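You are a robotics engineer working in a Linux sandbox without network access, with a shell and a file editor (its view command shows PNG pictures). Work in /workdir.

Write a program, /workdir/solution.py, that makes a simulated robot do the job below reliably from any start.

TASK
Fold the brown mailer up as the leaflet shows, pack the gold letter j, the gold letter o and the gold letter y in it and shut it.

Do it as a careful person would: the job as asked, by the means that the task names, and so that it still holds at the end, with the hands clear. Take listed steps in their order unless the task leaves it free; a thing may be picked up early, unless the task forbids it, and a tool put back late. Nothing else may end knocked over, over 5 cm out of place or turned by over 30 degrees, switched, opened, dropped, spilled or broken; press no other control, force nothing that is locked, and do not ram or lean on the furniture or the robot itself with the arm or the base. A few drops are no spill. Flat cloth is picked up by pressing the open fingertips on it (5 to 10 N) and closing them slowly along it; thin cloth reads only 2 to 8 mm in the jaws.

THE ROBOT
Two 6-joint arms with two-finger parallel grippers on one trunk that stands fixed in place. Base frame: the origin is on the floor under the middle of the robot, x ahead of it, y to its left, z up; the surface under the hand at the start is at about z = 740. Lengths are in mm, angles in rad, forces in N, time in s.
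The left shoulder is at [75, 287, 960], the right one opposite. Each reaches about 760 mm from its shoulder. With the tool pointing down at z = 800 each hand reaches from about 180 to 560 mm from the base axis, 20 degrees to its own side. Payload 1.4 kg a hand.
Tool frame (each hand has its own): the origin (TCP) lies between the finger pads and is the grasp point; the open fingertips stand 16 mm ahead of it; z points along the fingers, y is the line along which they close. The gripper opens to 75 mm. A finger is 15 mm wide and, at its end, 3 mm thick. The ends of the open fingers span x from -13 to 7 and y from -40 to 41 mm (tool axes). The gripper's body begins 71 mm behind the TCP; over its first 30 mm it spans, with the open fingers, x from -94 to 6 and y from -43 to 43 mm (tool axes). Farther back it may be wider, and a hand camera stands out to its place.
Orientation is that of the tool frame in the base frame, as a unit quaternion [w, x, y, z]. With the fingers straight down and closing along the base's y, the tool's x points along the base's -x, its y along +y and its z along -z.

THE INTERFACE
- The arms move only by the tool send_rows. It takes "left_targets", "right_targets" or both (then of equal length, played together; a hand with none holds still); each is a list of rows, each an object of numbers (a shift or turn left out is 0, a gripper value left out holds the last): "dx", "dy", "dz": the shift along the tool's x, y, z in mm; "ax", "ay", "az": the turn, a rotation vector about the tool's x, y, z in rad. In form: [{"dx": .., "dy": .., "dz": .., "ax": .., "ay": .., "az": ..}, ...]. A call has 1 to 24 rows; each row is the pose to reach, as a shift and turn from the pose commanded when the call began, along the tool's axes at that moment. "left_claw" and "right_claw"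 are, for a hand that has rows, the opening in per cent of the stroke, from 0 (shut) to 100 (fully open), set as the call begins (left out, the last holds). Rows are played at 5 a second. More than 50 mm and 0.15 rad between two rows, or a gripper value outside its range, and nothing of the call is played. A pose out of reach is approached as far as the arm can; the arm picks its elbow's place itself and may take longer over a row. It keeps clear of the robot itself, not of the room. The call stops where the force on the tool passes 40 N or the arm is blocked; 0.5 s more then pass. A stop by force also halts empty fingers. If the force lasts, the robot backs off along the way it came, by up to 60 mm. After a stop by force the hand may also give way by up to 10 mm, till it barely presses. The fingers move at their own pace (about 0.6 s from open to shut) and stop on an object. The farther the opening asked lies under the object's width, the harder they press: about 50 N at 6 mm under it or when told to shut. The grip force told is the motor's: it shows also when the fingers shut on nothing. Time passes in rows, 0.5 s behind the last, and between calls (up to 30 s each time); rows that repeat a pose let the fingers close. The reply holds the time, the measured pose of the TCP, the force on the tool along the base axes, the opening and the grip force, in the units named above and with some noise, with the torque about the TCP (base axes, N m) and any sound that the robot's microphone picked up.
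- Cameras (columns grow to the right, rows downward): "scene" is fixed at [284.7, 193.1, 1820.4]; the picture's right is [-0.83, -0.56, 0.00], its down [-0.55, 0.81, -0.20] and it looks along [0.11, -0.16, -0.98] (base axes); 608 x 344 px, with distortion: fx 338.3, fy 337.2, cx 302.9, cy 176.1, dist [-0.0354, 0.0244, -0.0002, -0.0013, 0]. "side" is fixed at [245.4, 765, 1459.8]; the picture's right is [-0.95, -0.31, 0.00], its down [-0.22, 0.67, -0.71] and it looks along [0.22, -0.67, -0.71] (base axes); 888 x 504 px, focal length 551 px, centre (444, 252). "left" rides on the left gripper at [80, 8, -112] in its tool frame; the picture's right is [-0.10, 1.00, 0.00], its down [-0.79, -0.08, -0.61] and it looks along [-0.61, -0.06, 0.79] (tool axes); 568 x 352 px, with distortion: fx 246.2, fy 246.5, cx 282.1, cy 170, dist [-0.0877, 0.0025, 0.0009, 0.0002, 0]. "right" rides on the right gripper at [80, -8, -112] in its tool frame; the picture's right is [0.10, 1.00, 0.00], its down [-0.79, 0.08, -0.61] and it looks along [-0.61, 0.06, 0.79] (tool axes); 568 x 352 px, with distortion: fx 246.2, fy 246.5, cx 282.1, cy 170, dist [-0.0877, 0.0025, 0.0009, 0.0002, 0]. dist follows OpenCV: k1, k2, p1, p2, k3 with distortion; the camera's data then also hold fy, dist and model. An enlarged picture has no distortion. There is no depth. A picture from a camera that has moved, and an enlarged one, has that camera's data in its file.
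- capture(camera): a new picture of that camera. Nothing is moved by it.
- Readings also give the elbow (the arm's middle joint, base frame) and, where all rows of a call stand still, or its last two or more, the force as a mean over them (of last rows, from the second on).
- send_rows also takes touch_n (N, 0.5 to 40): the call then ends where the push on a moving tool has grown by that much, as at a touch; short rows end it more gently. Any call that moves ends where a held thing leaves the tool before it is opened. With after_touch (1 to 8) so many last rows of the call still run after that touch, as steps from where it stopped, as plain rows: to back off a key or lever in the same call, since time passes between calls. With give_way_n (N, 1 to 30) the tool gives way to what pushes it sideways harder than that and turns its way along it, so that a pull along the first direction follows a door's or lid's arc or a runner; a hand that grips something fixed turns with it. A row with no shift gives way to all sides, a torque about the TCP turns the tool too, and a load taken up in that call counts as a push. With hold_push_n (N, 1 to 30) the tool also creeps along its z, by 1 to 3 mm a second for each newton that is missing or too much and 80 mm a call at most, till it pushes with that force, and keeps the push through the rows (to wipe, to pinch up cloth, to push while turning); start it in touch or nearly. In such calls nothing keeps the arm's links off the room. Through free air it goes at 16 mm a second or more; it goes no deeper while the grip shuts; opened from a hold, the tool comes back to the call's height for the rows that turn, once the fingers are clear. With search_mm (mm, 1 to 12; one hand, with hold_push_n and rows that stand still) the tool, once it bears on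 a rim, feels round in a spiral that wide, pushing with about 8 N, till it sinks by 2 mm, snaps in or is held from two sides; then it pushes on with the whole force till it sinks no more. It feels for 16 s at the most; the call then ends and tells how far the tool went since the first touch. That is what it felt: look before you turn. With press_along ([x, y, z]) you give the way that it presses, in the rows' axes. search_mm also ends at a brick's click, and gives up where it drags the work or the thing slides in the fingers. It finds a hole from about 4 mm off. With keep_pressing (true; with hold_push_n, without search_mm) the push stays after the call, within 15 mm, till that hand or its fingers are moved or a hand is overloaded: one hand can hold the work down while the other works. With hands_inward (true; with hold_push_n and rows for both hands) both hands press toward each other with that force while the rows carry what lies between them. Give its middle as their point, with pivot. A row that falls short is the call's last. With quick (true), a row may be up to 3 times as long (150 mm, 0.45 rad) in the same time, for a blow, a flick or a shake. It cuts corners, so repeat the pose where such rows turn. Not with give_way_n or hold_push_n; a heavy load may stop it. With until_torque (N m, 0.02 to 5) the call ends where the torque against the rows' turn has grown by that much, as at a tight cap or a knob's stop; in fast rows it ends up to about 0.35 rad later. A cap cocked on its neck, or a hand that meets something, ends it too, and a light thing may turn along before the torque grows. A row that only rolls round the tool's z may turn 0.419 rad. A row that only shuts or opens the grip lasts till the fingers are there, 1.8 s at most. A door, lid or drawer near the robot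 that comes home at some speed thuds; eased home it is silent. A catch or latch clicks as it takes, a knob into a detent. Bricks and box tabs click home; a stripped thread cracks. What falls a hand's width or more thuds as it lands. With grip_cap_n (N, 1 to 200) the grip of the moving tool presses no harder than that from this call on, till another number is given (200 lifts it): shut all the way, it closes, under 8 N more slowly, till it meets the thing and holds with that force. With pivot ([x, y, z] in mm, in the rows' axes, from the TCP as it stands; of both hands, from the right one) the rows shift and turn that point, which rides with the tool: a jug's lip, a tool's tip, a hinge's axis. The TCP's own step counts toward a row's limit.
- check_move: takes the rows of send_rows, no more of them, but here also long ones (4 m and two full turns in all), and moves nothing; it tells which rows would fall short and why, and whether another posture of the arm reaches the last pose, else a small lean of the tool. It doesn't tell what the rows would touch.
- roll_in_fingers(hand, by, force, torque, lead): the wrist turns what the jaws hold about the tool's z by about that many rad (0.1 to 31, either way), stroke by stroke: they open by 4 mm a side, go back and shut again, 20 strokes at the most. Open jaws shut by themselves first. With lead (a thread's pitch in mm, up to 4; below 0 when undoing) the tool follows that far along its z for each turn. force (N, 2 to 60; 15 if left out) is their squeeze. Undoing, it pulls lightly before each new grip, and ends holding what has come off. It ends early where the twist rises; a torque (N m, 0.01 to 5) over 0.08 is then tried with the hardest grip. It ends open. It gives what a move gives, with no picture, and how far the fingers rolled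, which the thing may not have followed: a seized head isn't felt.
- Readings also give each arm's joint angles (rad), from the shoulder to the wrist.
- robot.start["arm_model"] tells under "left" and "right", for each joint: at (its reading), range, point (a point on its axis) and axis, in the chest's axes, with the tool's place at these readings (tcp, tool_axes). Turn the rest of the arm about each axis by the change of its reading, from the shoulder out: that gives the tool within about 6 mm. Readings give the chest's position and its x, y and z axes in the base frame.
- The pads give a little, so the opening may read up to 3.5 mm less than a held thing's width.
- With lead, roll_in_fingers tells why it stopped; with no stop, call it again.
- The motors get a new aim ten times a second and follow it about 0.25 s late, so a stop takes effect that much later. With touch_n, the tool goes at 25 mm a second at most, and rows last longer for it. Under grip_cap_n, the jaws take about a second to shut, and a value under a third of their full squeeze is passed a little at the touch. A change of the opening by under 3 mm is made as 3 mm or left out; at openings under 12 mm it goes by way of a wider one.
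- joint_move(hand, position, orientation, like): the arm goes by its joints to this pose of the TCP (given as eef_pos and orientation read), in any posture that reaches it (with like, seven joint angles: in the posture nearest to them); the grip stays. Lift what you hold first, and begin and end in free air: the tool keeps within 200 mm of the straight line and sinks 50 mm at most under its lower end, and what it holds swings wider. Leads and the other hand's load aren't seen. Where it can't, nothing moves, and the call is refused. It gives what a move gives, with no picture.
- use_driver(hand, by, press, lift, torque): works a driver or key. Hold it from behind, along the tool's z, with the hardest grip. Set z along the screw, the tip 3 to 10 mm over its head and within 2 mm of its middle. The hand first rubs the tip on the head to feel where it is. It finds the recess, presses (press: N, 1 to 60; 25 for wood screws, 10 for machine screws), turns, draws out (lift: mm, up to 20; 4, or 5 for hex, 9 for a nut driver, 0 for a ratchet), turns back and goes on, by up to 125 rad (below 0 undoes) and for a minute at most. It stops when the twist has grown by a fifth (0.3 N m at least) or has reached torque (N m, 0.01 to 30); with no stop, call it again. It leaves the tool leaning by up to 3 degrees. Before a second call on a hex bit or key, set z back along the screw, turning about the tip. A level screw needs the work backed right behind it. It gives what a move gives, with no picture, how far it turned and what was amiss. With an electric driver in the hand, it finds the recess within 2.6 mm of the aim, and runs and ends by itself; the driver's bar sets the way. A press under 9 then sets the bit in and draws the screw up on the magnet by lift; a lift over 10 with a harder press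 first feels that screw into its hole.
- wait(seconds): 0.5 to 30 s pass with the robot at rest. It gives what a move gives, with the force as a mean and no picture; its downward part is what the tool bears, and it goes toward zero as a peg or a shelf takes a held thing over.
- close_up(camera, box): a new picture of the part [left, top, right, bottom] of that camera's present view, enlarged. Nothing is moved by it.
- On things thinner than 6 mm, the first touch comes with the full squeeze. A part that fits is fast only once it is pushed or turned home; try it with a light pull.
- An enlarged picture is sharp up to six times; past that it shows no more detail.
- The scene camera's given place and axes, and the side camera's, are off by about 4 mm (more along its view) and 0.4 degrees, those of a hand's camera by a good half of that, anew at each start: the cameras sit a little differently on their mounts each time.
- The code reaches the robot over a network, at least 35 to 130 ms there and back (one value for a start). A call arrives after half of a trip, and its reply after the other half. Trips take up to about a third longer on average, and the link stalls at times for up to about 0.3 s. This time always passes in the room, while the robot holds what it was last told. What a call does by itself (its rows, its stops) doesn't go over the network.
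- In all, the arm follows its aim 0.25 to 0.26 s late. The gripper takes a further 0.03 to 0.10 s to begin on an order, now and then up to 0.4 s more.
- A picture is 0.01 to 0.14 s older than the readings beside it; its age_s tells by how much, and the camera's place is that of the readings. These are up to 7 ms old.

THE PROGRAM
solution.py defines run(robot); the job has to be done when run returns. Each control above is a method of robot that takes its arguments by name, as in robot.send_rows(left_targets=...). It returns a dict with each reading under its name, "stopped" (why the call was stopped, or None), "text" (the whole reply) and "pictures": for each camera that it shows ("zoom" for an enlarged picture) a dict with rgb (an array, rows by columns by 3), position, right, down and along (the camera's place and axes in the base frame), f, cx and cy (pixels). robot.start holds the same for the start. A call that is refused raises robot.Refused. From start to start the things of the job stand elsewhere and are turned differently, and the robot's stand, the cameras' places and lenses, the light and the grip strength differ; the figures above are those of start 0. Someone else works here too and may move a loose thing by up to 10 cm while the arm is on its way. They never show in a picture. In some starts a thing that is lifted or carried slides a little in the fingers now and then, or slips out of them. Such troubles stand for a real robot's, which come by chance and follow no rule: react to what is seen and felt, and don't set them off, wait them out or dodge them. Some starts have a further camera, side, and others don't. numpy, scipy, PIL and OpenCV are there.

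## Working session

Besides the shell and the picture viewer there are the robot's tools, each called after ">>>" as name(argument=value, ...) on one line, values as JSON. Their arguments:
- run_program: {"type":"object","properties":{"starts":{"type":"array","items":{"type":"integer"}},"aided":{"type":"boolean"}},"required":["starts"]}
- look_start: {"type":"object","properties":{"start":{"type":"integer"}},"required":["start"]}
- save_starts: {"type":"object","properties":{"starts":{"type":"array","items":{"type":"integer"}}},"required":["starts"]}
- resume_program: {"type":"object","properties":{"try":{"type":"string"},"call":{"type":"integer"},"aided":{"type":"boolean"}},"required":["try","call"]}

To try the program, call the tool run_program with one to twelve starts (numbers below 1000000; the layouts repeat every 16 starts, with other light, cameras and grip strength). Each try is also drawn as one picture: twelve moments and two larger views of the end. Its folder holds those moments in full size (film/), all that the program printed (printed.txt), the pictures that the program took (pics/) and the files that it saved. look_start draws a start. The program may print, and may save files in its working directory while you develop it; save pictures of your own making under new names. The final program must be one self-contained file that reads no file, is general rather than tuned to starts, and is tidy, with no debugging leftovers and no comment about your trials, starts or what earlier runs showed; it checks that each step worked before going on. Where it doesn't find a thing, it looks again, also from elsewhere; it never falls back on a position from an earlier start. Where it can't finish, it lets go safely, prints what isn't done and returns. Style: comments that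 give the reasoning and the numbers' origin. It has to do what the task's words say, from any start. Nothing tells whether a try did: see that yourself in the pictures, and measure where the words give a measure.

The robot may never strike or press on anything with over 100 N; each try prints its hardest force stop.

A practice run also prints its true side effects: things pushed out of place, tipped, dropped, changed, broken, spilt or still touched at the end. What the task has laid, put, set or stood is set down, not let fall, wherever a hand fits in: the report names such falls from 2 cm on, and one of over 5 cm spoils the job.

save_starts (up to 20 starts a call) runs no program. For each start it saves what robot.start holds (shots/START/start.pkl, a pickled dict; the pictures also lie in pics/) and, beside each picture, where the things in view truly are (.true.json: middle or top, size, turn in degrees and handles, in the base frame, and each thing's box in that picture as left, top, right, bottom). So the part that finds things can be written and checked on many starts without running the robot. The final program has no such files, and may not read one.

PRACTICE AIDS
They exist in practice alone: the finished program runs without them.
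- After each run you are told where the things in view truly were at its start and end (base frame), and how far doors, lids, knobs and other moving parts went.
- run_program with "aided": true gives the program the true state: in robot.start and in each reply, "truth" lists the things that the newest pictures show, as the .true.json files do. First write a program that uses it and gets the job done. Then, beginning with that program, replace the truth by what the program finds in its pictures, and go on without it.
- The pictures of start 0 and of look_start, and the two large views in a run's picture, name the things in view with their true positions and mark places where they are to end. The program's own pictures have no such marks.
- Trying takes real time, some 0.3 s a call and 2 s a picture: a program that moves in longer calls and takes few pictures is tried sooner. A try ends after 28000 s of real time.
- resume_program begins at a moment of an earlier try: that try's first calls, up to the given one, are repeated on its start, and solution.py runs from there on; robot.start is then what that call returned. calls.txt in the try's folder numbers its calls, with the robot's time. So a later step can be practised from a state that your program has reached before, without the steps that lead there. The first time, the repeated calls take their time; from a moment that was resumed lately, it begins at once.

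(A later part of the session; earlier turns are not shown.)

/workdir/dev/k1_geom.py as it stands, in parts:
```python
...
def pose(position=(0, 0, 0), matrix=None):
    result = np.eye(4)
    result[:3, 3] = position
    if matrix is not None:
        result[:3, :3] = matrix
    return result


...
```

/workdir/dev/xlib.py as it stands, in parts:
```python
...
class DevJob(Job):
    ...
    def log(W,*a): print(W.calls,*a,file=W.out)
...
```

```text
truly, at the end (base frame, mm): brown mailer middle [348.0, 213.0, 742.0], turned -90.0 degrees; gold letter j middle [273.0, -222.0, 757.0], turned 56.0 degrees; brown mailer inside top [352.0, 213.0, 743.0], turned -90.0 degrees; gold letter o middle [346.0, -271.0, 757.0], turned 56.0 degrees; gold letter y middle [419.0, -320.0, 757.0], turned 56.0 degrees; brown mailer left inner wall middle [349.0, 429.0, 750.0], turned to 15.0 degrees (shut 90.0, open 0.0); brown mailer left front ear middle [251.0, 336.0, 742.0], turned to 0.0 degrees (shut 90.0, open 0.0); brown mailer left wall top middle [349.0, 390.0, 742.0], turned to -1.2 degrees (shut 90.0, open 0.0); brown mailer left outer wall middle [349.0, 349.0, 742.0], turned to 0.1 degrees (shut 90.0, open 0.0); order board middle [346.0, -271.0, 744.0], turned 56.0 degrees; brown mailer front wall middle [249.0, 214.0, 742.0], turned to 0.0 degrees (shut 90.0, open 0.0); brown mailer left back ear middle [446.0, 308.0, 769.0], turned to 89.6 degrees (shut 90.0, open 0.0)
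truly, parts that move: brown mailer right outer wall turns from 90 (shut) to 0 (open) degrees: 0 at the start, -0.1 to 0.2 on the way, 0.1 at the end; brown mailer right wall top turns from 90 (shut) to 0 (open) degrees: 0 at the start, -2 to 0.5 on the way, -0.8 at the end; brown mailer right front ear turns from 90 (shut) to 0 (open) degrees: -0 at the start, -0 to 16.3 on the way, 1.4 at the end; brown mailer right back ear turns from 90 (shut) to 0 (open) degrees: 0 at the start, 0 to 51.7 on the way, 17.6 at the end; brown mailer front wall turns from 90 (shut) to 0 (open) degrees: 0 at the start, 0 to 0.2 on the way, 0 at the end; brown mailer right inner wall turns from 90 (shut) to 0 (open) degrees: 0 at the start, 0 to 47.2 on the way, 16.8 at the end; brown mailer back wall turns from 90 (shut) to 0 (open) degrees: -0 at the start, -0.8 to 0.3 on the way, -0 at the end; brown mailer right lid wing turns from 90 (shut) to 0 (open) degrees: 0 at the start, 0 to 0.3 on the way, 0.3 at the end
Setback in standing the other ears up: a pose was out of the left arm's reach.
Setback in standing the other ears up: a pose was out of the left arm's reach.
Setback in standing the other ears up: a pose was out of the left arm's reach.
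Setback in standing the other ears up: a pose was out of the left arm's reach.
STOPPED 242 stand_ears Unfinished('standing the other ears up did not work in four attempts')

start 121: the program ran to its end; ended at 128 s after 79 calls; force stops 0; side effects: none; picture: runs/055_start121/film.png
truly, at the start (base frame, mm): brown mailer middle [282.0, 52.0, 741.0], turned -106.0 degrees; gold letter j middle [532.0, -318.0, 757.0], turned -100.0 degrees; brown mailer inside top [285.0, 51.0, 743.0], turned -106.0 degrees; gold letter o middle [445.0, -302.0, 757.0], turned -100.0 degrees; gold letter y middle [359.0, -287.0, 757.0], turned -100.0 degrees; brown mailer front wall middle [187.0, 79.0, 741.0], turned to 0.0 degrees (shut 90.0, open 0.0); brown mailer back wall middle [377.0, 24.0, 741.0], turned to -0.0 degrees (shut 90.0, open 0.0); brown mailer right outer wall middle [244.0, -79.0, 741.0], turned to 0.0 degrees (shut 90.0, open 0.0); brown mailer right front ear middle [154.0, -39.0, 741.0], turned to -0.0 degrees (shut 90.0, open 0.0); brown mailer left outer wall middle [320.0, 182.0, 741.0], turned to 0.0 degrees (shut 90.0, open 0.0); brown mailer right back ear middle [341.0, -93.0, 741.0], turned to 0.0 degrees (shut 90.0, open 0.0); brown mailer right inner wall middle [221.0, -157.0, 741.0], turned to 0.0 degrees (shut 90.0, open 0.0); brown mailer left front ear middle [222.0, 197.0, 741.0], turned to -0.0 degrees (shut 90.0, open 0.0); brown mailer right wall top middle [232.0, -118.0, 741.0], turned to 0.0 degrees (shut 90.0, open 0.0); brown mailer left back ear middle [410.0, 142.0, 741.0], turned to 0.0 degrees (shut 90.0, open 0.0); order board middle [445.0, -302.0, 744.0], turned -100.0 degrees
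truly, at the end (base frame, mm): brown mailer middle [282.0, 52.0, 741.0], turned -106.0 degrees; gold letter j middle [532.0, -318.0, 757.0], turned -100.0 degrees; brown mailer inside top [285.0, 51.0, 743.0], turned -106.0 degrees; gold letter o middle [445.0, -302.0, 757.0], turned -100.0 degrees; gold letter y middle [359.0, -287.0, 757.0], turned -100.0 degrees; brown mailer left inner wall middle [342.0, 260.0, 741.0], turned to 0.0 degrees (shut 90.0, open 0.0); brown mailer left front ear middle [222.0, 197.0, 741.0], turned to -0.0 degrees (shut 90.0, open 0.0); brown mailer left wall top middle [331.0, 222.0, 741.0], turned to 0.0 degrees (shut 90.0, open 0.0); order board middle [445.0, -302.0, 744.0], turned -100.0 degrees
truly, parts that move: brown mailer front wall turns from 90 (shut) to 0 (open) degrees: 0 at the start, 0 to 0 on the way, 0 at the end; brown mailer back wall turns from 90 (shut) to 0 (open) degrees: -0 at the start, -0 to -0 on the way, -0 at the end; brown mailer right outer wall turns from 90 (shut) to 0 (open) degrees: 0 at the start, 0 to 0 on the way, 0 at the end; brown mailer right front ear turns from 90 (shut) to 0 (open) degrees: -0 at the start, -0 to -0 on the way, -0 at the end; brown mailer left outer wall turns from 90 (shut) to 0 (open) degrees: 0 at the start, 0 to 0 on the way, 0 at the end; brown mailer right back ear turns from 90 (shut) to 0 (open) degrees: 0 at the start, 0 to 0 on the way, 0 at the end; brown mailer right inner wall turns from 90 (shut) to 0 (open) degrees: 0 at the start, 0 to 0 on the way, 0 at the end; brown mailer left front ear turns from 90 (shut) to 0 (open) degrees: -0 at the start, -0 to -0 on the way, -0 at the end
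STOPPED 79  Unfinished("the left hand's camera does not make out the blank")

start 122: the program ran to its end; ended at 178 s after 104 calls; force stops 0; side effects: none; picture: runs/055_start122/film.png
truly, at the start (base frame, mm): brown mailer middle [358.0, 59.0, 741.0], turned -82.0 degrees; gold letter j middle [638.0, -324.0, 757.0], turned -109.0 degrees; brown mailer inside top [362.0, 60.0, 743.0], turned -82.0 degrees; gold letter o middle [554.0, -295.0, 757.0], turned -109.0 degrees; gold letter y middle [471.0, -267.0, 757.0], turned -109.0 degrees; brown mailer front wall middle [260.0, 46.0, 741.0], turned to 0.0 degrees (shut 90.0, open 0.0); brown mailer right front ear middle [278.0, -75.0, 741.0], turned to 0.0 degrees (shut 90.0, open 0.0); brown mailer right outer wall middle [376.0, -75.0, 741.0], turned to 0.0 degrees (shut 90.0, open 0.0); brown mailer left front ear middle [245.0, 168.0, 741.0], turned to -0.0 degrees (shut 90.0, open 0.0); brown mailer right wall top middle [382.0, -116.0, 741.0], turned to 0.0 degrees (shut 90.0, open 0.0); brown mailer left outer wall middle [340.0, 194.0, 741.0], turned to 0.0 degrees (shut 90.0, open 0.0); brown mailer right inner wall middle [387.0, -156.0, 741.0], turned to 0.0 degrees (shut 90.0, open 0.0); brown mailer back wall middle [457.0, 72.0, 741.0], turned to -0.0 degrees (shut 90.0, open 0.0); brown mailer right back ear middle [471.0, -49.0, 741.0], turned to 0.0 degrees (shut 90.0, open 0.0); brown mailer left wall top middle [335.0, 235.0, 741.0], turned to 0.0 degrees (shut 90.0, open 0.0); brown mailer left back ear middle [439.0, 194.0, 741.0], turned to 0.0 degrees (shut 90.0, open 0.0)
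truly, at the end (base frame, mm): brown mailer middle [358.0, 59.0, 741.0], turned -82.0 degrees; gold letter j middle [638.0, -324.0, 757.0], turned -109.0 degrees; brown mailer inside top [362.0, 60.0, 743.0], turned -82.0 degrees; gold letter o middle [554.0, -295.0, 757.0], turned -109.0 degrees; gold letter y middle [471.0, -267.0, 757.0], turned -109.0 degrees; brown mailer left inner wall middle [330.0, 275.0, 741.0], turned to 0.0 degrees (shut 90.0, open 0.0); brown mailer left wall top middle [335.0, 235.0, 741.0], turned to 0.0 degrees (shut 90.0, open 0.0)
truly, parts that move: brown mailer front wall turns from 90 (shut) to 0 (open) degrees: 0 at the start, 0 to 0 on the way, 0 at the end; brown mailer right front ear turns from 90 (shut) to 0 (open) degrees: 0 at the start, 0 to 0 on the way, 0 at the end; brown mailer right outer wall turns from 90 (shut) to 0 (open) degrees: 0 at the start, 0 to 0 on the way, 0 at the end; brown mailer left front ear turns from 90 (shut) to 0 (open) degrees: -0 at the start, -0 to -0 on the way, -0 at the end; brown mailer right wall top turns from 90 (shut) to 0 (open) degrees: 0 at the start, 0 to 0 on the way, 0 at the end; brown mailer left outer wall turns from 90 (shut) to 0 (open) degrees: 0 at the start, 0 to 0 on the way, 0 at the end; brown mailer right inner wall turns from 90 (shut) to 0 (open) degrees: 0 at the start, 0 to 0 on the way, 0 at the end; brown mailer back wall turns from 90 (shut) to 0 (open) degrees: -0 at the start, -0 to -0 on the way, -0 at the end
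STOPPED 104  Unfinished("the right hand's camera does not make out the blank")

start 123: the program ran to its end; ended at 780 s after 421 calls; force stops 2, the hardest at 48 N; side effects: none; picture: runs/055_start123/film.png
truly, at the start (base frame, mm): brown mailer middle [342.0, 130.0, 741.0], turned -72.0 degrees; gold letter j middle [621.0, -192.0, 757.0], turned -88.0 degrees; brown mailer inside top [345.0, 132.0, 743.0], turned -72.0 degrees; gold letter o middle [533.0, -194.0, 757.0], turned -88.0 degrees; gold letter y middle [445.0, -197.0, 757.0], turned -88.0 degrees; brown mailer front wall middle [248.0, 100.0, 741.0], turned to 0.0 degrees (shut 90.0, open 0.0); brown mailer left outer wall middle [300.0, 260.0, 741.0], turned to 0.0 degrees (shut 90.0, open 0.0); brown mailer left front ear middle [211.0, 217.0, 741.0], turned to -0.0 degrees (shut 90.0, open 0.0); brown mailer back wall middle [436.0, 161.0, 741.0], turned to -0.0 degrees (shut 90.0, open 0.0); brown mailer right front ear middle [286.0, -16.0, 741.0], turned to -0.0 degrees (shut 90.0, open 0.0); brown mailer right outer wall middle [383.0, 1.0, 741.0], turned to 0.0 degrees (shut 90.0, open 0.0); brown mailer left wall top middle [288.0, 299.0, 741.0], turned to 0.0 degrees (shut 90.0, open 0.0); brown mailer left back ear middle [397.0, 277.0, 741.0], turned to 0.0 degrees (shut 90.0, open 0.0); brown mailer right back ear middle [472.0, 43.0, 741.0], turned to 0.0 degrees (shut 90.0, open 0.0); brown mailer right wall top middle [396.0, -38.0, 741.0], turned to 0.0 degrees (shut 90.0, open 0.0); brown mailer left inner wall middle [275.0, 337.0, 741.0], turned to 0.0 degrees (shut 90.0, open 0.0)
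truly, at the end (base frame, mm): brown mailer middle [461.0, 131.0, 742.0], turned -100.0 degrees; gold letter j middle [621.0, -192.0, 757.0], turned -88.0 degrees; brown mailer inside top [465.0, 130.0, 743.0], turned -100.0 degrees; gold letter o middle [533.0, -194.0, 757.0], turned -88.0 degrees; gold letter y middle [445.0, -197.0, 757.0], turned -88.0 degrees; brown mailer left front ear middle [407.0, 237.0, 786.0], turned to 89.4 degrees (shut 90.0, open 0.0); brown mailer left inner wall middle [489.0, 293.0, 810.0], turned to 24.3 degrees (shut 90.0, open 0.0)
truly, parts that move: brown mailer front wall turns from 90 (shut) to 0 (open) degrees: 0 at the start, -3 to 92.2 on the way, 40.5 at the end; brown mailer left outer wall turns from 90 (shut) to 0 (open) degrees: 0 at the start, -4.2 to 92.3 on the way, 19.8 at the end; brown mailer left front ear turns from 90 (shut) to 0 (open) degrees: -0 at the start, -0 to 172 on the way, 89.4 at the end; brown mailer back wall turns from 90 (shut) to 0 (open) degrees: -0 at the start, -0.9 to 92.2 on the way, 40.4 at the end; brown mailer right front ear turns from 90 (shut) to 0 (open) degrees: -0 at the start, -0 to 171.8 on the way, 85.5 at the end; brown mailer right outer wall turns from 90 (shut) to 0 (open) degrees: 0 at the start, -0.1 to 48.9 on the way, 16.7 at the end; brown mailer left wall top turns from 90 (shut) to 0 (open) degrees: 0 at the start, -0.6 to 97.9 on the way, 55.9 at the end; brown mailer left back ear turns from 90 (shut) to 0 (open) degrees: 0 at the start, 0 to 172 on the way, 89.8 at the end
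Setback in raising front and back and locking the left wall: stopped in row 3 (left hand): the force on the tool passed its limit at 42 N (the readings are from after the stop); the commanded pose is now the measured one.
Setback in raising front and back and locking the left wall: the mailer has been moved.
Setback in raising front and back and locking the left wall: stopped in row 2 (left hand): the force on the tool passed its limit at 48 N (the readings are from after the stop); the commanded pose is now the measured one.
Setback in raising front and back and locking the left wall: the mailer has been moved.
STOPPED 421 build_left_wall Unfinished('raising front and back and locking the left wall did not work in four attempts')
```

```bash
cd /workdir; cat > dev/lg.sh <<'E'
#!/bin/bash
# lg.sh RUN from-pattern lines
sed -n "/$2/,\$p" /workdir/runs/$1/log.txt | head -${3:-40} | sed 's/ (the readings are from.*//; s/; the commanded pose.*//; s/\. / /g; s/\.\]/]/g; s/  */ /g; s/\[ /[/g; s/out of reach, approached as far as the arm can: row [0-9]*//' | cut -c1-${4:-150}
E
chmod +x dev/lg.sh; dev/lg.sh 055_start109 "kept crease_flaps" 48; echo; dev/lg.sh 055_start110 "helper off" 22; echo;  dev/lg.sh 055_start112 "helper off" 26
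```

```text
217 == kept crease_flaps t=424 box[379 194 -1] t0 Li=20 Lfe=90 Lo=42
220 look moved [-0.2 -0.5 0.1] err [0 -2.2 0.2] share 1.00 268
226 look moved [0.2 -7.7 -0.8] err [-0.4 -2.1 0.2] share 0.94 279
232 wall 0+48 lean 4 l [-84 96 50] F [-1 1 2] w 2.2 box[393 185 21] t0 Lfe=91 F=47
233 seen 48 l [-87 97 50] F [-1 1 2] w 2.2 
242 wall 18+48 lean 11 l [-63 96 49] F [-1 0 3] w 2.2 box[394 185 21] t0 Lfe=91 F=67
243 seen 67 l [-63 97 49] F [-1 0 3] w 2.2 
252 wall 30+47 lean 16 l [-50 97 46] F [-2 -0 2] w 2.2 box[395 185 21] t0 Lfe=91 F=78
253 seen 79 l [-50 97 46] F [-2 -0 2] w 2.2 
262 wall 36+47 lean 18 l [-43 96 43] F [-2 -0 3] w 2.2 box[395 184 21] t0 Lfe=90 F=84
263 seen 85 l [-43 97 43] F [-2 -0 3] w 2.2 
272 wall 40+46 lean 19 l [-40 96 41] F [-2 0 3] w 2.2 box[395 183 20] t0 Lfe=90 F=88
273 seen 88 l [-40 98 41] F [-2 0 3] w 2.2 
277 front held r [-7 -68 75] F [-3 -0 10] w 61.4 box[395 183 20] t0 Rfe=90 F=88
280 front up 8 r [-2 -68 74] F [-4 -1 11] w 61.4 box[395 183 20] t0 Rfe=89 F=92
286 wall 0+72 lean -19 l [59 97 52] F [-1 -0 7] w 2.2 box[395 183 21] t0 Lbe=90 B=71
287 seen 70 l [60 96 52] F [-1 -0 7] w 2.2 
296 wall 27+65 lean -9 l [39 96 45] F [-2 1 9] w 2.2 box[395 183 20] t0 Lbe=90 B=92
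297 look moved [0.2 3.1 -0.4] err [0.4 2 0 ] share 0.98 132
297 seen 92 l [38 94 45] F [-2 1 9] w 2.2 
300 both held 11 r [-2 -71 67] F [1 -0 15] w 61.4 box[395 183 20] t0 Rfe=87 Rbe=89 B=92
303 helper off l [40 205 156] F [-0 -1 1] w 30.1 box[395 183 20] t0 B=92 F=89 Lid=-1
305 look moved [-1.6 0.3 -0.4] err [-1.2 2.3 -0.4] share 0.97 192
306 up l [-23 116 63] F [-2 10 3] w 6.1 box[400 166 25] t5 Lt=2 Lo=55 Li=24
307 r 11.6 phi -14 l [-27 123 79] F [-0 3 -2] w 44.2 Lt=2 Li=20 Lo=57
308 r 13.6 phi -1 l [-26 120 81] F [-1 9 1] w 43.5 Lt=1 Li=19 Lo=58
309 r 19.5 phi 24 l [-22 112 86] F [-1 16 7] w 42.9 Lt=1 Li=19 Lo=58
310 r 15.7 phi 44 l [-22 110 80] F [-4 17 9] w 42.9 Lt=2 Li=21 Lo=57
311 r 9.6 phi 102 l [-24 112 68] F [-3 14 6] w 42.9 Lt=3 Li=25 Lo=54
312 r 11.4 phi 158 l [-25 117 60] F [-2 10 3] w 43.2 Lt=3 Li=26 Lo=54
313 r 15.8 phi -173 l [-25 123 56] F [-2 10 3] w 43.2 Lt=4 Li=26 Lo=53
314 rolled l [-24 131 56] F [-1 8 2] w 43.5 box[421 136 26] t1 Lt=4 Li=27 Lo=53
315 palm l [22 97 27] F [-0 1 0] w 40.3 box[426 128 25] t0 Lo=76 Lt=2 Li=20
316 closed l [24 97 25] F [0 1 0] w 14.4 box[426 128 25] t0 Lo=72 Lt=3 Li=23
318 jaws 0.0 l [6 99 3] F [-5 1 13] w 0.0 box[426 128 25] t0 Lo=73 Lt=3 Li=24
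319 jaws 10.0 l [6 103 3] F [-5 1 15] w 9.9 box[426 128 25] t0 Lo=72 Lt=3 Li=24
320 jaws 0.0 l [6 99 3] F [-5 1 11] w 0.0 box[426 128 25] t0 Lo=73 Lt=3 Li=23
321 jaws 9.4 l [6 104 3] F [-6 3 16] w 9.9 box[426 128 25] t0 Lo=72 Lt=3 Li=23
322 jaws 0.0 l [6 99 3] F [-4 1 11] w 0.0 box[426 128 25] t0 Lo=73 Lt=3 Li=23
323 jaws 10.6 l [6 104 3] F [-5 1 14] w 10.9 box[426 128 25] t0 Lo=72 Lt=3 Li=23
324 jaws 16.0 l [6 106 3] F [-6 2 15] w 15.7 box[426 128 25] t0 Lo=72 Lt=3 Li=23
325 jaws 10.0 l [7 104 3] F [-3 1 11] w 9.3 box[426 128 25] t0 Lo=72 Lt=3 Li=23
326 jaws 0.0 l [7 100 3] F [-4 -1 14] w 0.0 box[426 128 25] t0 Lo=74 Lt=3 Li=23
327 jaws 9.7 l [6 103 3] F [-5 0 14] w 9.9 box[426 128 25] t0 Lo=72 Lt=3 Li=23
327 !! retreat Setback('the tabs did not click') ['build_left_wall', 'roll_in', 'seat_tabs'] box[426 128 25] t0 Lo=72 Rbe=138 Rfe=128 B=92 Lbe=89 Lfe=
345 look moved [12.6 -63.9 4.7] err [0.2 -0.4 0.2] share 0.99 364
345 survey [426 129 24] F=52/nan B=45/nan Lo=29/41 Lt=10/1 Li=32/20
354 look moved [4.8 -9.9 1.4] err [0.2 -0.5 -0.6] share 0.95 242

295 helper off l [34 212 159] F [1 -0 1] w 30.2 box[388 192 21] t0 B=91 F=90 Lid=-0
297 look moved [0.1 8.4 -0 ] err [0.5 2.1 0.4] share 0.99 133
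299 up l [-22 108 64] F [-1 2 -0] w 6.5 box[388 191 21] t0 Lt=-0 Lo=85 Li=19
300 r 15.8 phi 0 l [-24 120 83] F [0 1 -1] w 44.4 Lt=-0 Li=19 Lo=87
301 r 20.2 phi 24 l [-24 112 85] F [-1 3 0] w 44.2 Lt=4 Li=20 Lo=90
302 r 18.7 phi 35 l [-25 109 83] F [-2 7 2] w 43.9 Lt=11 Li=28 Lo=90
303 r 17.2 phi 58 l [-25 106 78] F [-4 7 6] w 43.9 Lt=28 Li=34 Lo=90
304 r 18.2 phi 73 l [-25 103 74] F [-3 7 8] w 44.2 Lt=56 Lo=90 Li=31
305 r 26.7 phi 97 l [-23 94 65] F [-0 2 4] w 44.4 Lt=82 Lo=90 Li=32
306 r 29.3 phi 119 l [-22 95 55] F [-1 -2 6] w 44.6 Lt=99 Lo=90 Li=38
307 rolled l [-20 96 51] F [-1 -1 4] w 44.6 box[389 189 22] t0 Lt=99 Lo=90 Li=46
308 palm l [20 86 29] F [-0 -0 1] w 39.6 box[389 189 22] t0 Lo=90 Li=58 Lt=98
309 closed l [22 86 29] F [-5 4 10] w 19.0 box[390 189 21] t0 Li=84 Lo=90 Lt=83
310 * stops so far: 1, the hardest at 44 N | stopped in row 4 (left hand): the force on the tool passed its limit at 44 N
310 !! retreat Setback('stopped in row 4 (left hand): the force on the tool passed its limit at 44 N
320 look moved [-0 20.1 -0.1] err [0.7 0.7 0.3] share 0.99 429
320 survey [380 213 21] F=54/53 B=42/nan Lo=51/50 Lt=39/48 Li=41/48
324 * stops so far: 1, the hardest at 44 N | stopped in row 1 (left hand): the held thing left the tool
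332 look moved [-2.3 -76 -1.4] err [1.2 0.9 0.6] share 0.93 243
337 !! retreat Setback('the fingers missed the ear') ['build_left_wall', 'carry_by_ear', 'pinch', 'expect'] box[413 117 20] t0 Lbe=64 Lo=15 Li=39 B=39
342 survey [414 119 21] F=54/nan B=39/nan Lo=19/15 Lt=32/44 Li=40/39
347 !! retreat Setback('the fingers missed the ear') ['build_left_wall', 'carry_by_ear', 'pinch', 'expect'] box[413 117 20] t0 Lbe=64 Lo=15 Li=39 B=39

320 helper off l [41 207 154] F [0 0 -0] w 30.0 box[386 190 21] t0 F=89 B=92 Lid=-0
323 up l [-23 117 63] F [-2 12 5] w 6.1 box[390 175 25] t7 Lt=2 Lo=57 Li=21
324 r 13.3 phi -10 l [-25 122 81] F [-0 2 -1] w 44.1 Lt=-1 Lo=61 Li=14
325 r 18.4 phi 16 l [-25 115 85] F [-3 9 4] w 43.3 Lt=-1 Lo=61 Li=14
326 r 28.0 phi 45 l [-23 100 87] F [-1 8 3] w 43.7 Lo=65 Lt=-4 Li=7
327 r 30.0 phi 57 l [-19 95 84] F [2 5 3] w 43.7 Lo=70 Lt=-6 Li=-1
328 r 26.8 phi 88 l [-25 94 70] F [-2 3 1] w 44.1 Lo=72 Lt=-5
329 r 23.4 phi 116 l [-30 100 59] F [1 3 1] w 44.1 Lo=72 Lt=-4
330 r 23.0 phi 141 l [-30 107 53] F [-1 3 0] w 44.1 Lo=72 Lt=-4
331 rolled l [-26 113 52] F [-3 4 1] w 44.1 box[394 169 25] t16 Lo=74 Lt=-5
332 * the left forearm leant on something, up to 20 N
332 palm l [45 102 46] F [-1 9 2] w 39.9 box[399 160 26] t20 Lo=81 Lt=-12
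333 * the left forearm leant on something, up to 24 N
333 closed l [47 102 46] F [-3 9 0] w 14.1 box[399 160 26] t20 Lo=81 Lt=-12
334 * the left forearm leant on something, up to 23 N | hardest press of base, trunk or arm so far: 31 N
335 * the left wrist leant on something, up to 9 N | hardest press of base, trunk or arm so far: 31 N
335 jaws 0.0 l [9 107 5] F [-1 3 9] w 0.0 box[404 133 31] t9 Lo=81 Lt=-11
336 * the left wrist leant on something, up to 12 N | hardest press of base, trunk or arm so far: 31 N
336 jaws 10.0 l [9 110 5] F [-0 4 11] w 9.9 box[404 133 31] t9 Lo=80 Lt=-11
337 * the left wrist leant on something, up to 10 N | hardest press of base, trunk or arm so far: 31 N
337 jaws 0.0 l [9 107 5] F [-1 2 9] w 0.0 box[404 132 31] t9 Lo=80 Lt=-10
338 * the left wrist leant on something, up to 10 N | hardest press of base, trunk or arm so far: 31 N
338 jaws 9.4 l [8 111 5] F [-2 4 14] w 9.9 box[404 132 32] t9 Lo=79 Lt=-10
339 * the left wrist leant on something, up to 11 N | hardest press of base, trunk or arm so far: 31 N
339 jaws 0.0 l [8 107 5] F [-2 4 8] w 0.0 box[404 131 32] t8 Lo=78 Lt=-9
340 * the left wrist leant on something, up to 8 N | hardest press of base, trunk or arm so far: 31 N
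```

```bash
cd /workdir && for s in 108 111 113 114 115 123; do echo "=== $s"; dev/lg.sh 055_start$s "helper off" 400 130 | grep -v " r [0-9.]* phi\|look moved" | awk '/retreat|kept build_left/{print; exit} {print}' | head -14; done
```

```text
=== 108
281 helper off l [38 199 159] F [1 -1 -1] w 30.4 box[389 189 23] t0 B=92 F=90 Lid=-2
283 !! retreat Setback('the mailer has been moved') ['build_left_wall', 'roll_in', 'roll_flap', 'approach'] box[389 189 23] t0 Rbe
=== 111
281 helper off l [42 202 156] F [0 -1 -0] w 30.2 box[379 186 24] t0 B=91 F=91 Lid=-0
284 up l [-22 109 62] F [-1 3 -0] w 6.5 box[379 186 24] t0 Lt=-1 Lo=88 Li=18
292 rolled l [-28 114 57] F [-0 1 1] w 44.5 box[379 175 28] t0 Lt=1 Lo=90 Li=18
293 palm l [31 114 38] F [-3 9 14] w 39.4 box[396 161 21] t0 Lo=91 Lt=20 Li=18
294 closed l [26 104 27] F [2 3 3] w 14.2 box[396 161 21] t0 Lo=90 Lt=7 Li=18
296 jaws 0.0 l [8 112 3] F [-1 2 9] w 0.0 box[397 161 21] t0 Lo=90 Lt=6
297 jaws 10.0 l [8 118 3] F [1 3 8] w 9.7 box[397 161 21] t0 Lo=88 Lt=6
298 jaws 0.0 l [8 114 3] F [1 2 5] w 0.0 box[397 161 21] t0 Lo=90 Lt=6
299 jaws 9.4 l [8 120 4] F [-2 3 11] w 9.5 box[397 161 21] t0 Lo=87 Lt=6
300 jaws 0.0 l [7 115 3] F [0 2 6] w 0.0 box[397 161 21] t0 Lo=90 Lt=6
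301 jaws 10.6 l [7 121 4] F [-1 3 9] w 10.6 box[397 161 21] t0 Lo=87 Lt=6
302 jaws 16.0 l [7 123 4] F [-2 4 9] w 15.3 box[397 161 21] t0 Lo=86 Lt=6
303 jaws 10.0 l [7 121 4] F [-1 3 9] w 10.1 box[397 161 21] t0 Lo=87 Lt=6
304 jaws 0.0 l [6 117 3] F [-1 1 7] w 0.0 box[397 161 21] t0 Lo=88 Lt=6
=== 113
285 helper off l [43 192 157] F [-0 -0 0] w 30.1 box[387 203 21] t0 B=92 Lid=-1 F=88
289 up l [-23 108 64] F [1 1 0] w 6.1 box[387 203 21] t0 Lt=-0 Lo=84 Li=20
297 rolled l [-25 110 57] F [0 1 -0] w 44.0 box[387 195 23] t0 Lt=1 Lo=90 Li=19
298 palm l [37 109 40] F [-3 8 14] w 39.3 box[404 178 15] t0 Lo=90 Lt=13 Li=25
299 closed l [26 102 27] F [1 2 0] w 14.1 box[404 178 15] t0 Lo=90 Lt=2 Li=21
301 jaws 0.0 l [10 109 2] F [-0 1 8] w 0.0 box[404 177 15] t0 Lo=90 Lt=1
302 jaws 10.0 l [10 114 3] F [0 3 8] w 9.7 box[404 177 15] t0 Lo=88 Lt=1
303 jaws 0.0 l [9 110 2] F [1 1 4] w 0.0 box[404 177 15] t0 Lo=90 Lt=1
304 jaws 9.4 l [9 116 3] F [-2 3 10] w 9.7 box[404 177 15] t0 Lo=88 Lt=1
305 jaws 0.0 l [8 113 2] F [-0 2 5] w 0.0 box[404 177 15] t0 Lo=89 Lt=1
306 jaws 10.6 l [8 119 3] F [-2 4 10] w 10.5 box[404 177 15] t0 Lo=86 Lt=1
307 jaws 16.0 l [8 121 3] F [-1 4 10] w 15.1 box[404 177 15] t0 Lo=86 Lt=1
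308 jaws 10.0 l [8 118 3] F [-1 4 7] w 9.9 box[404 177 15] t0 Lo=86 Lt=1
309 jaws 0.0 l [7 114 2] F [-1 4 7] w 0.0 box[404 177 15] t0 Lo=88 Lt=1
=== 114
405 helper off l [36 202 156] F [1 -0 -1] w 30.2 box[391 180 24] t0 B=92 Lid=-2 F=88
408 up l [-23 110 61] F [1 3 0] w 6.4 box[391 180 24] t0 Lt=-1 Lo=85 Li=19
416 rolled l [-26 113 57] F [-0 3 1] w 44.4 box[392 170 26] t0 Lt=0 Lo=90 Li=19
417 * stops so far: 1, the hardest at 40 N | stopped in row 7 (left hand): the force on the tool passed its limit at 40 N
417 !! retreat Setback('stopped in row 7 (left hand): the force on the tool passed its limit at 40 N
=== 115
296 helper off l [39 205 158] F [-1 -2 1] w 30.1 box[393 194 23] t0 B=92 F=89 Lid=-1
299 up l [-22 114 63] F [-2 7 3] w 6.2 box[393 183 27] t9 Lo=58 Lt=1 Li=19
307 rolled l [-23 114 55] F [-1 3 1] w 43.9 box[396 182 26] t19 Lo=74 Lt=-5
308 * the left forearm leant on something, up to 13 N
308 palm l [23 113 26] F [-0 7 -4] w 39.9 box[398 169 28] t14 Lo=90 Lt=-8
309 * the left forearm leant on something, up to 10 N
309 closed l [23 113 24] F [0 7 -3] w 13.9 box[398 169 29] t13 Lo=91 Lt=-8
310 * the left forearm leant on something, up to 9 N | stops so far: 1, the hardest at 40 N | stopped in row 4 (left hand): the fo
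310 !! retreat Setback('stopped in row 4 (left hand): the force on the tool passed its limit at 40 N
=== 123
291 helper off l [38 209 157] F [0 -0 0] w 30.4 box[389 189 21] t0 F=90 B=91 Lid=-0
294 up l [-21 108 63] F [-0 2 1] w 6.6 box[389 189 21] t0 Lt=-0 Lo=88 Li=19
302 * stops so far: 1, the hardest at 42 N | stopped in row 3 (left hand): the force on the tool passed its limit at 42 N
302 !! retreat Setback('stopped in row 3 (left hand): the force on the tool passed its limit at 42 N
```

```bash
cd /workdir; wc -l dev/k*.py; ls runs | tail -15
```

```text
  155 dev/k1_geom.py
  102 dev/k2_model.py
  156 dev/k3_vision.py
  252 dev/k4_arm.py
  169 dev/k5_letters.py
  129 dev/k6_work.py
  188 dev/k7_look.py
  409 dev/k8_fold.py
  255 dev/k9_job.py
 1815 total
052_start96
053_start96
054_start96
055_start108
055_start109
055_start110
055_start111
055_start112
055_start113
055_start114
055_start115
055_start118
055_start121
055_start122
055_start123
```

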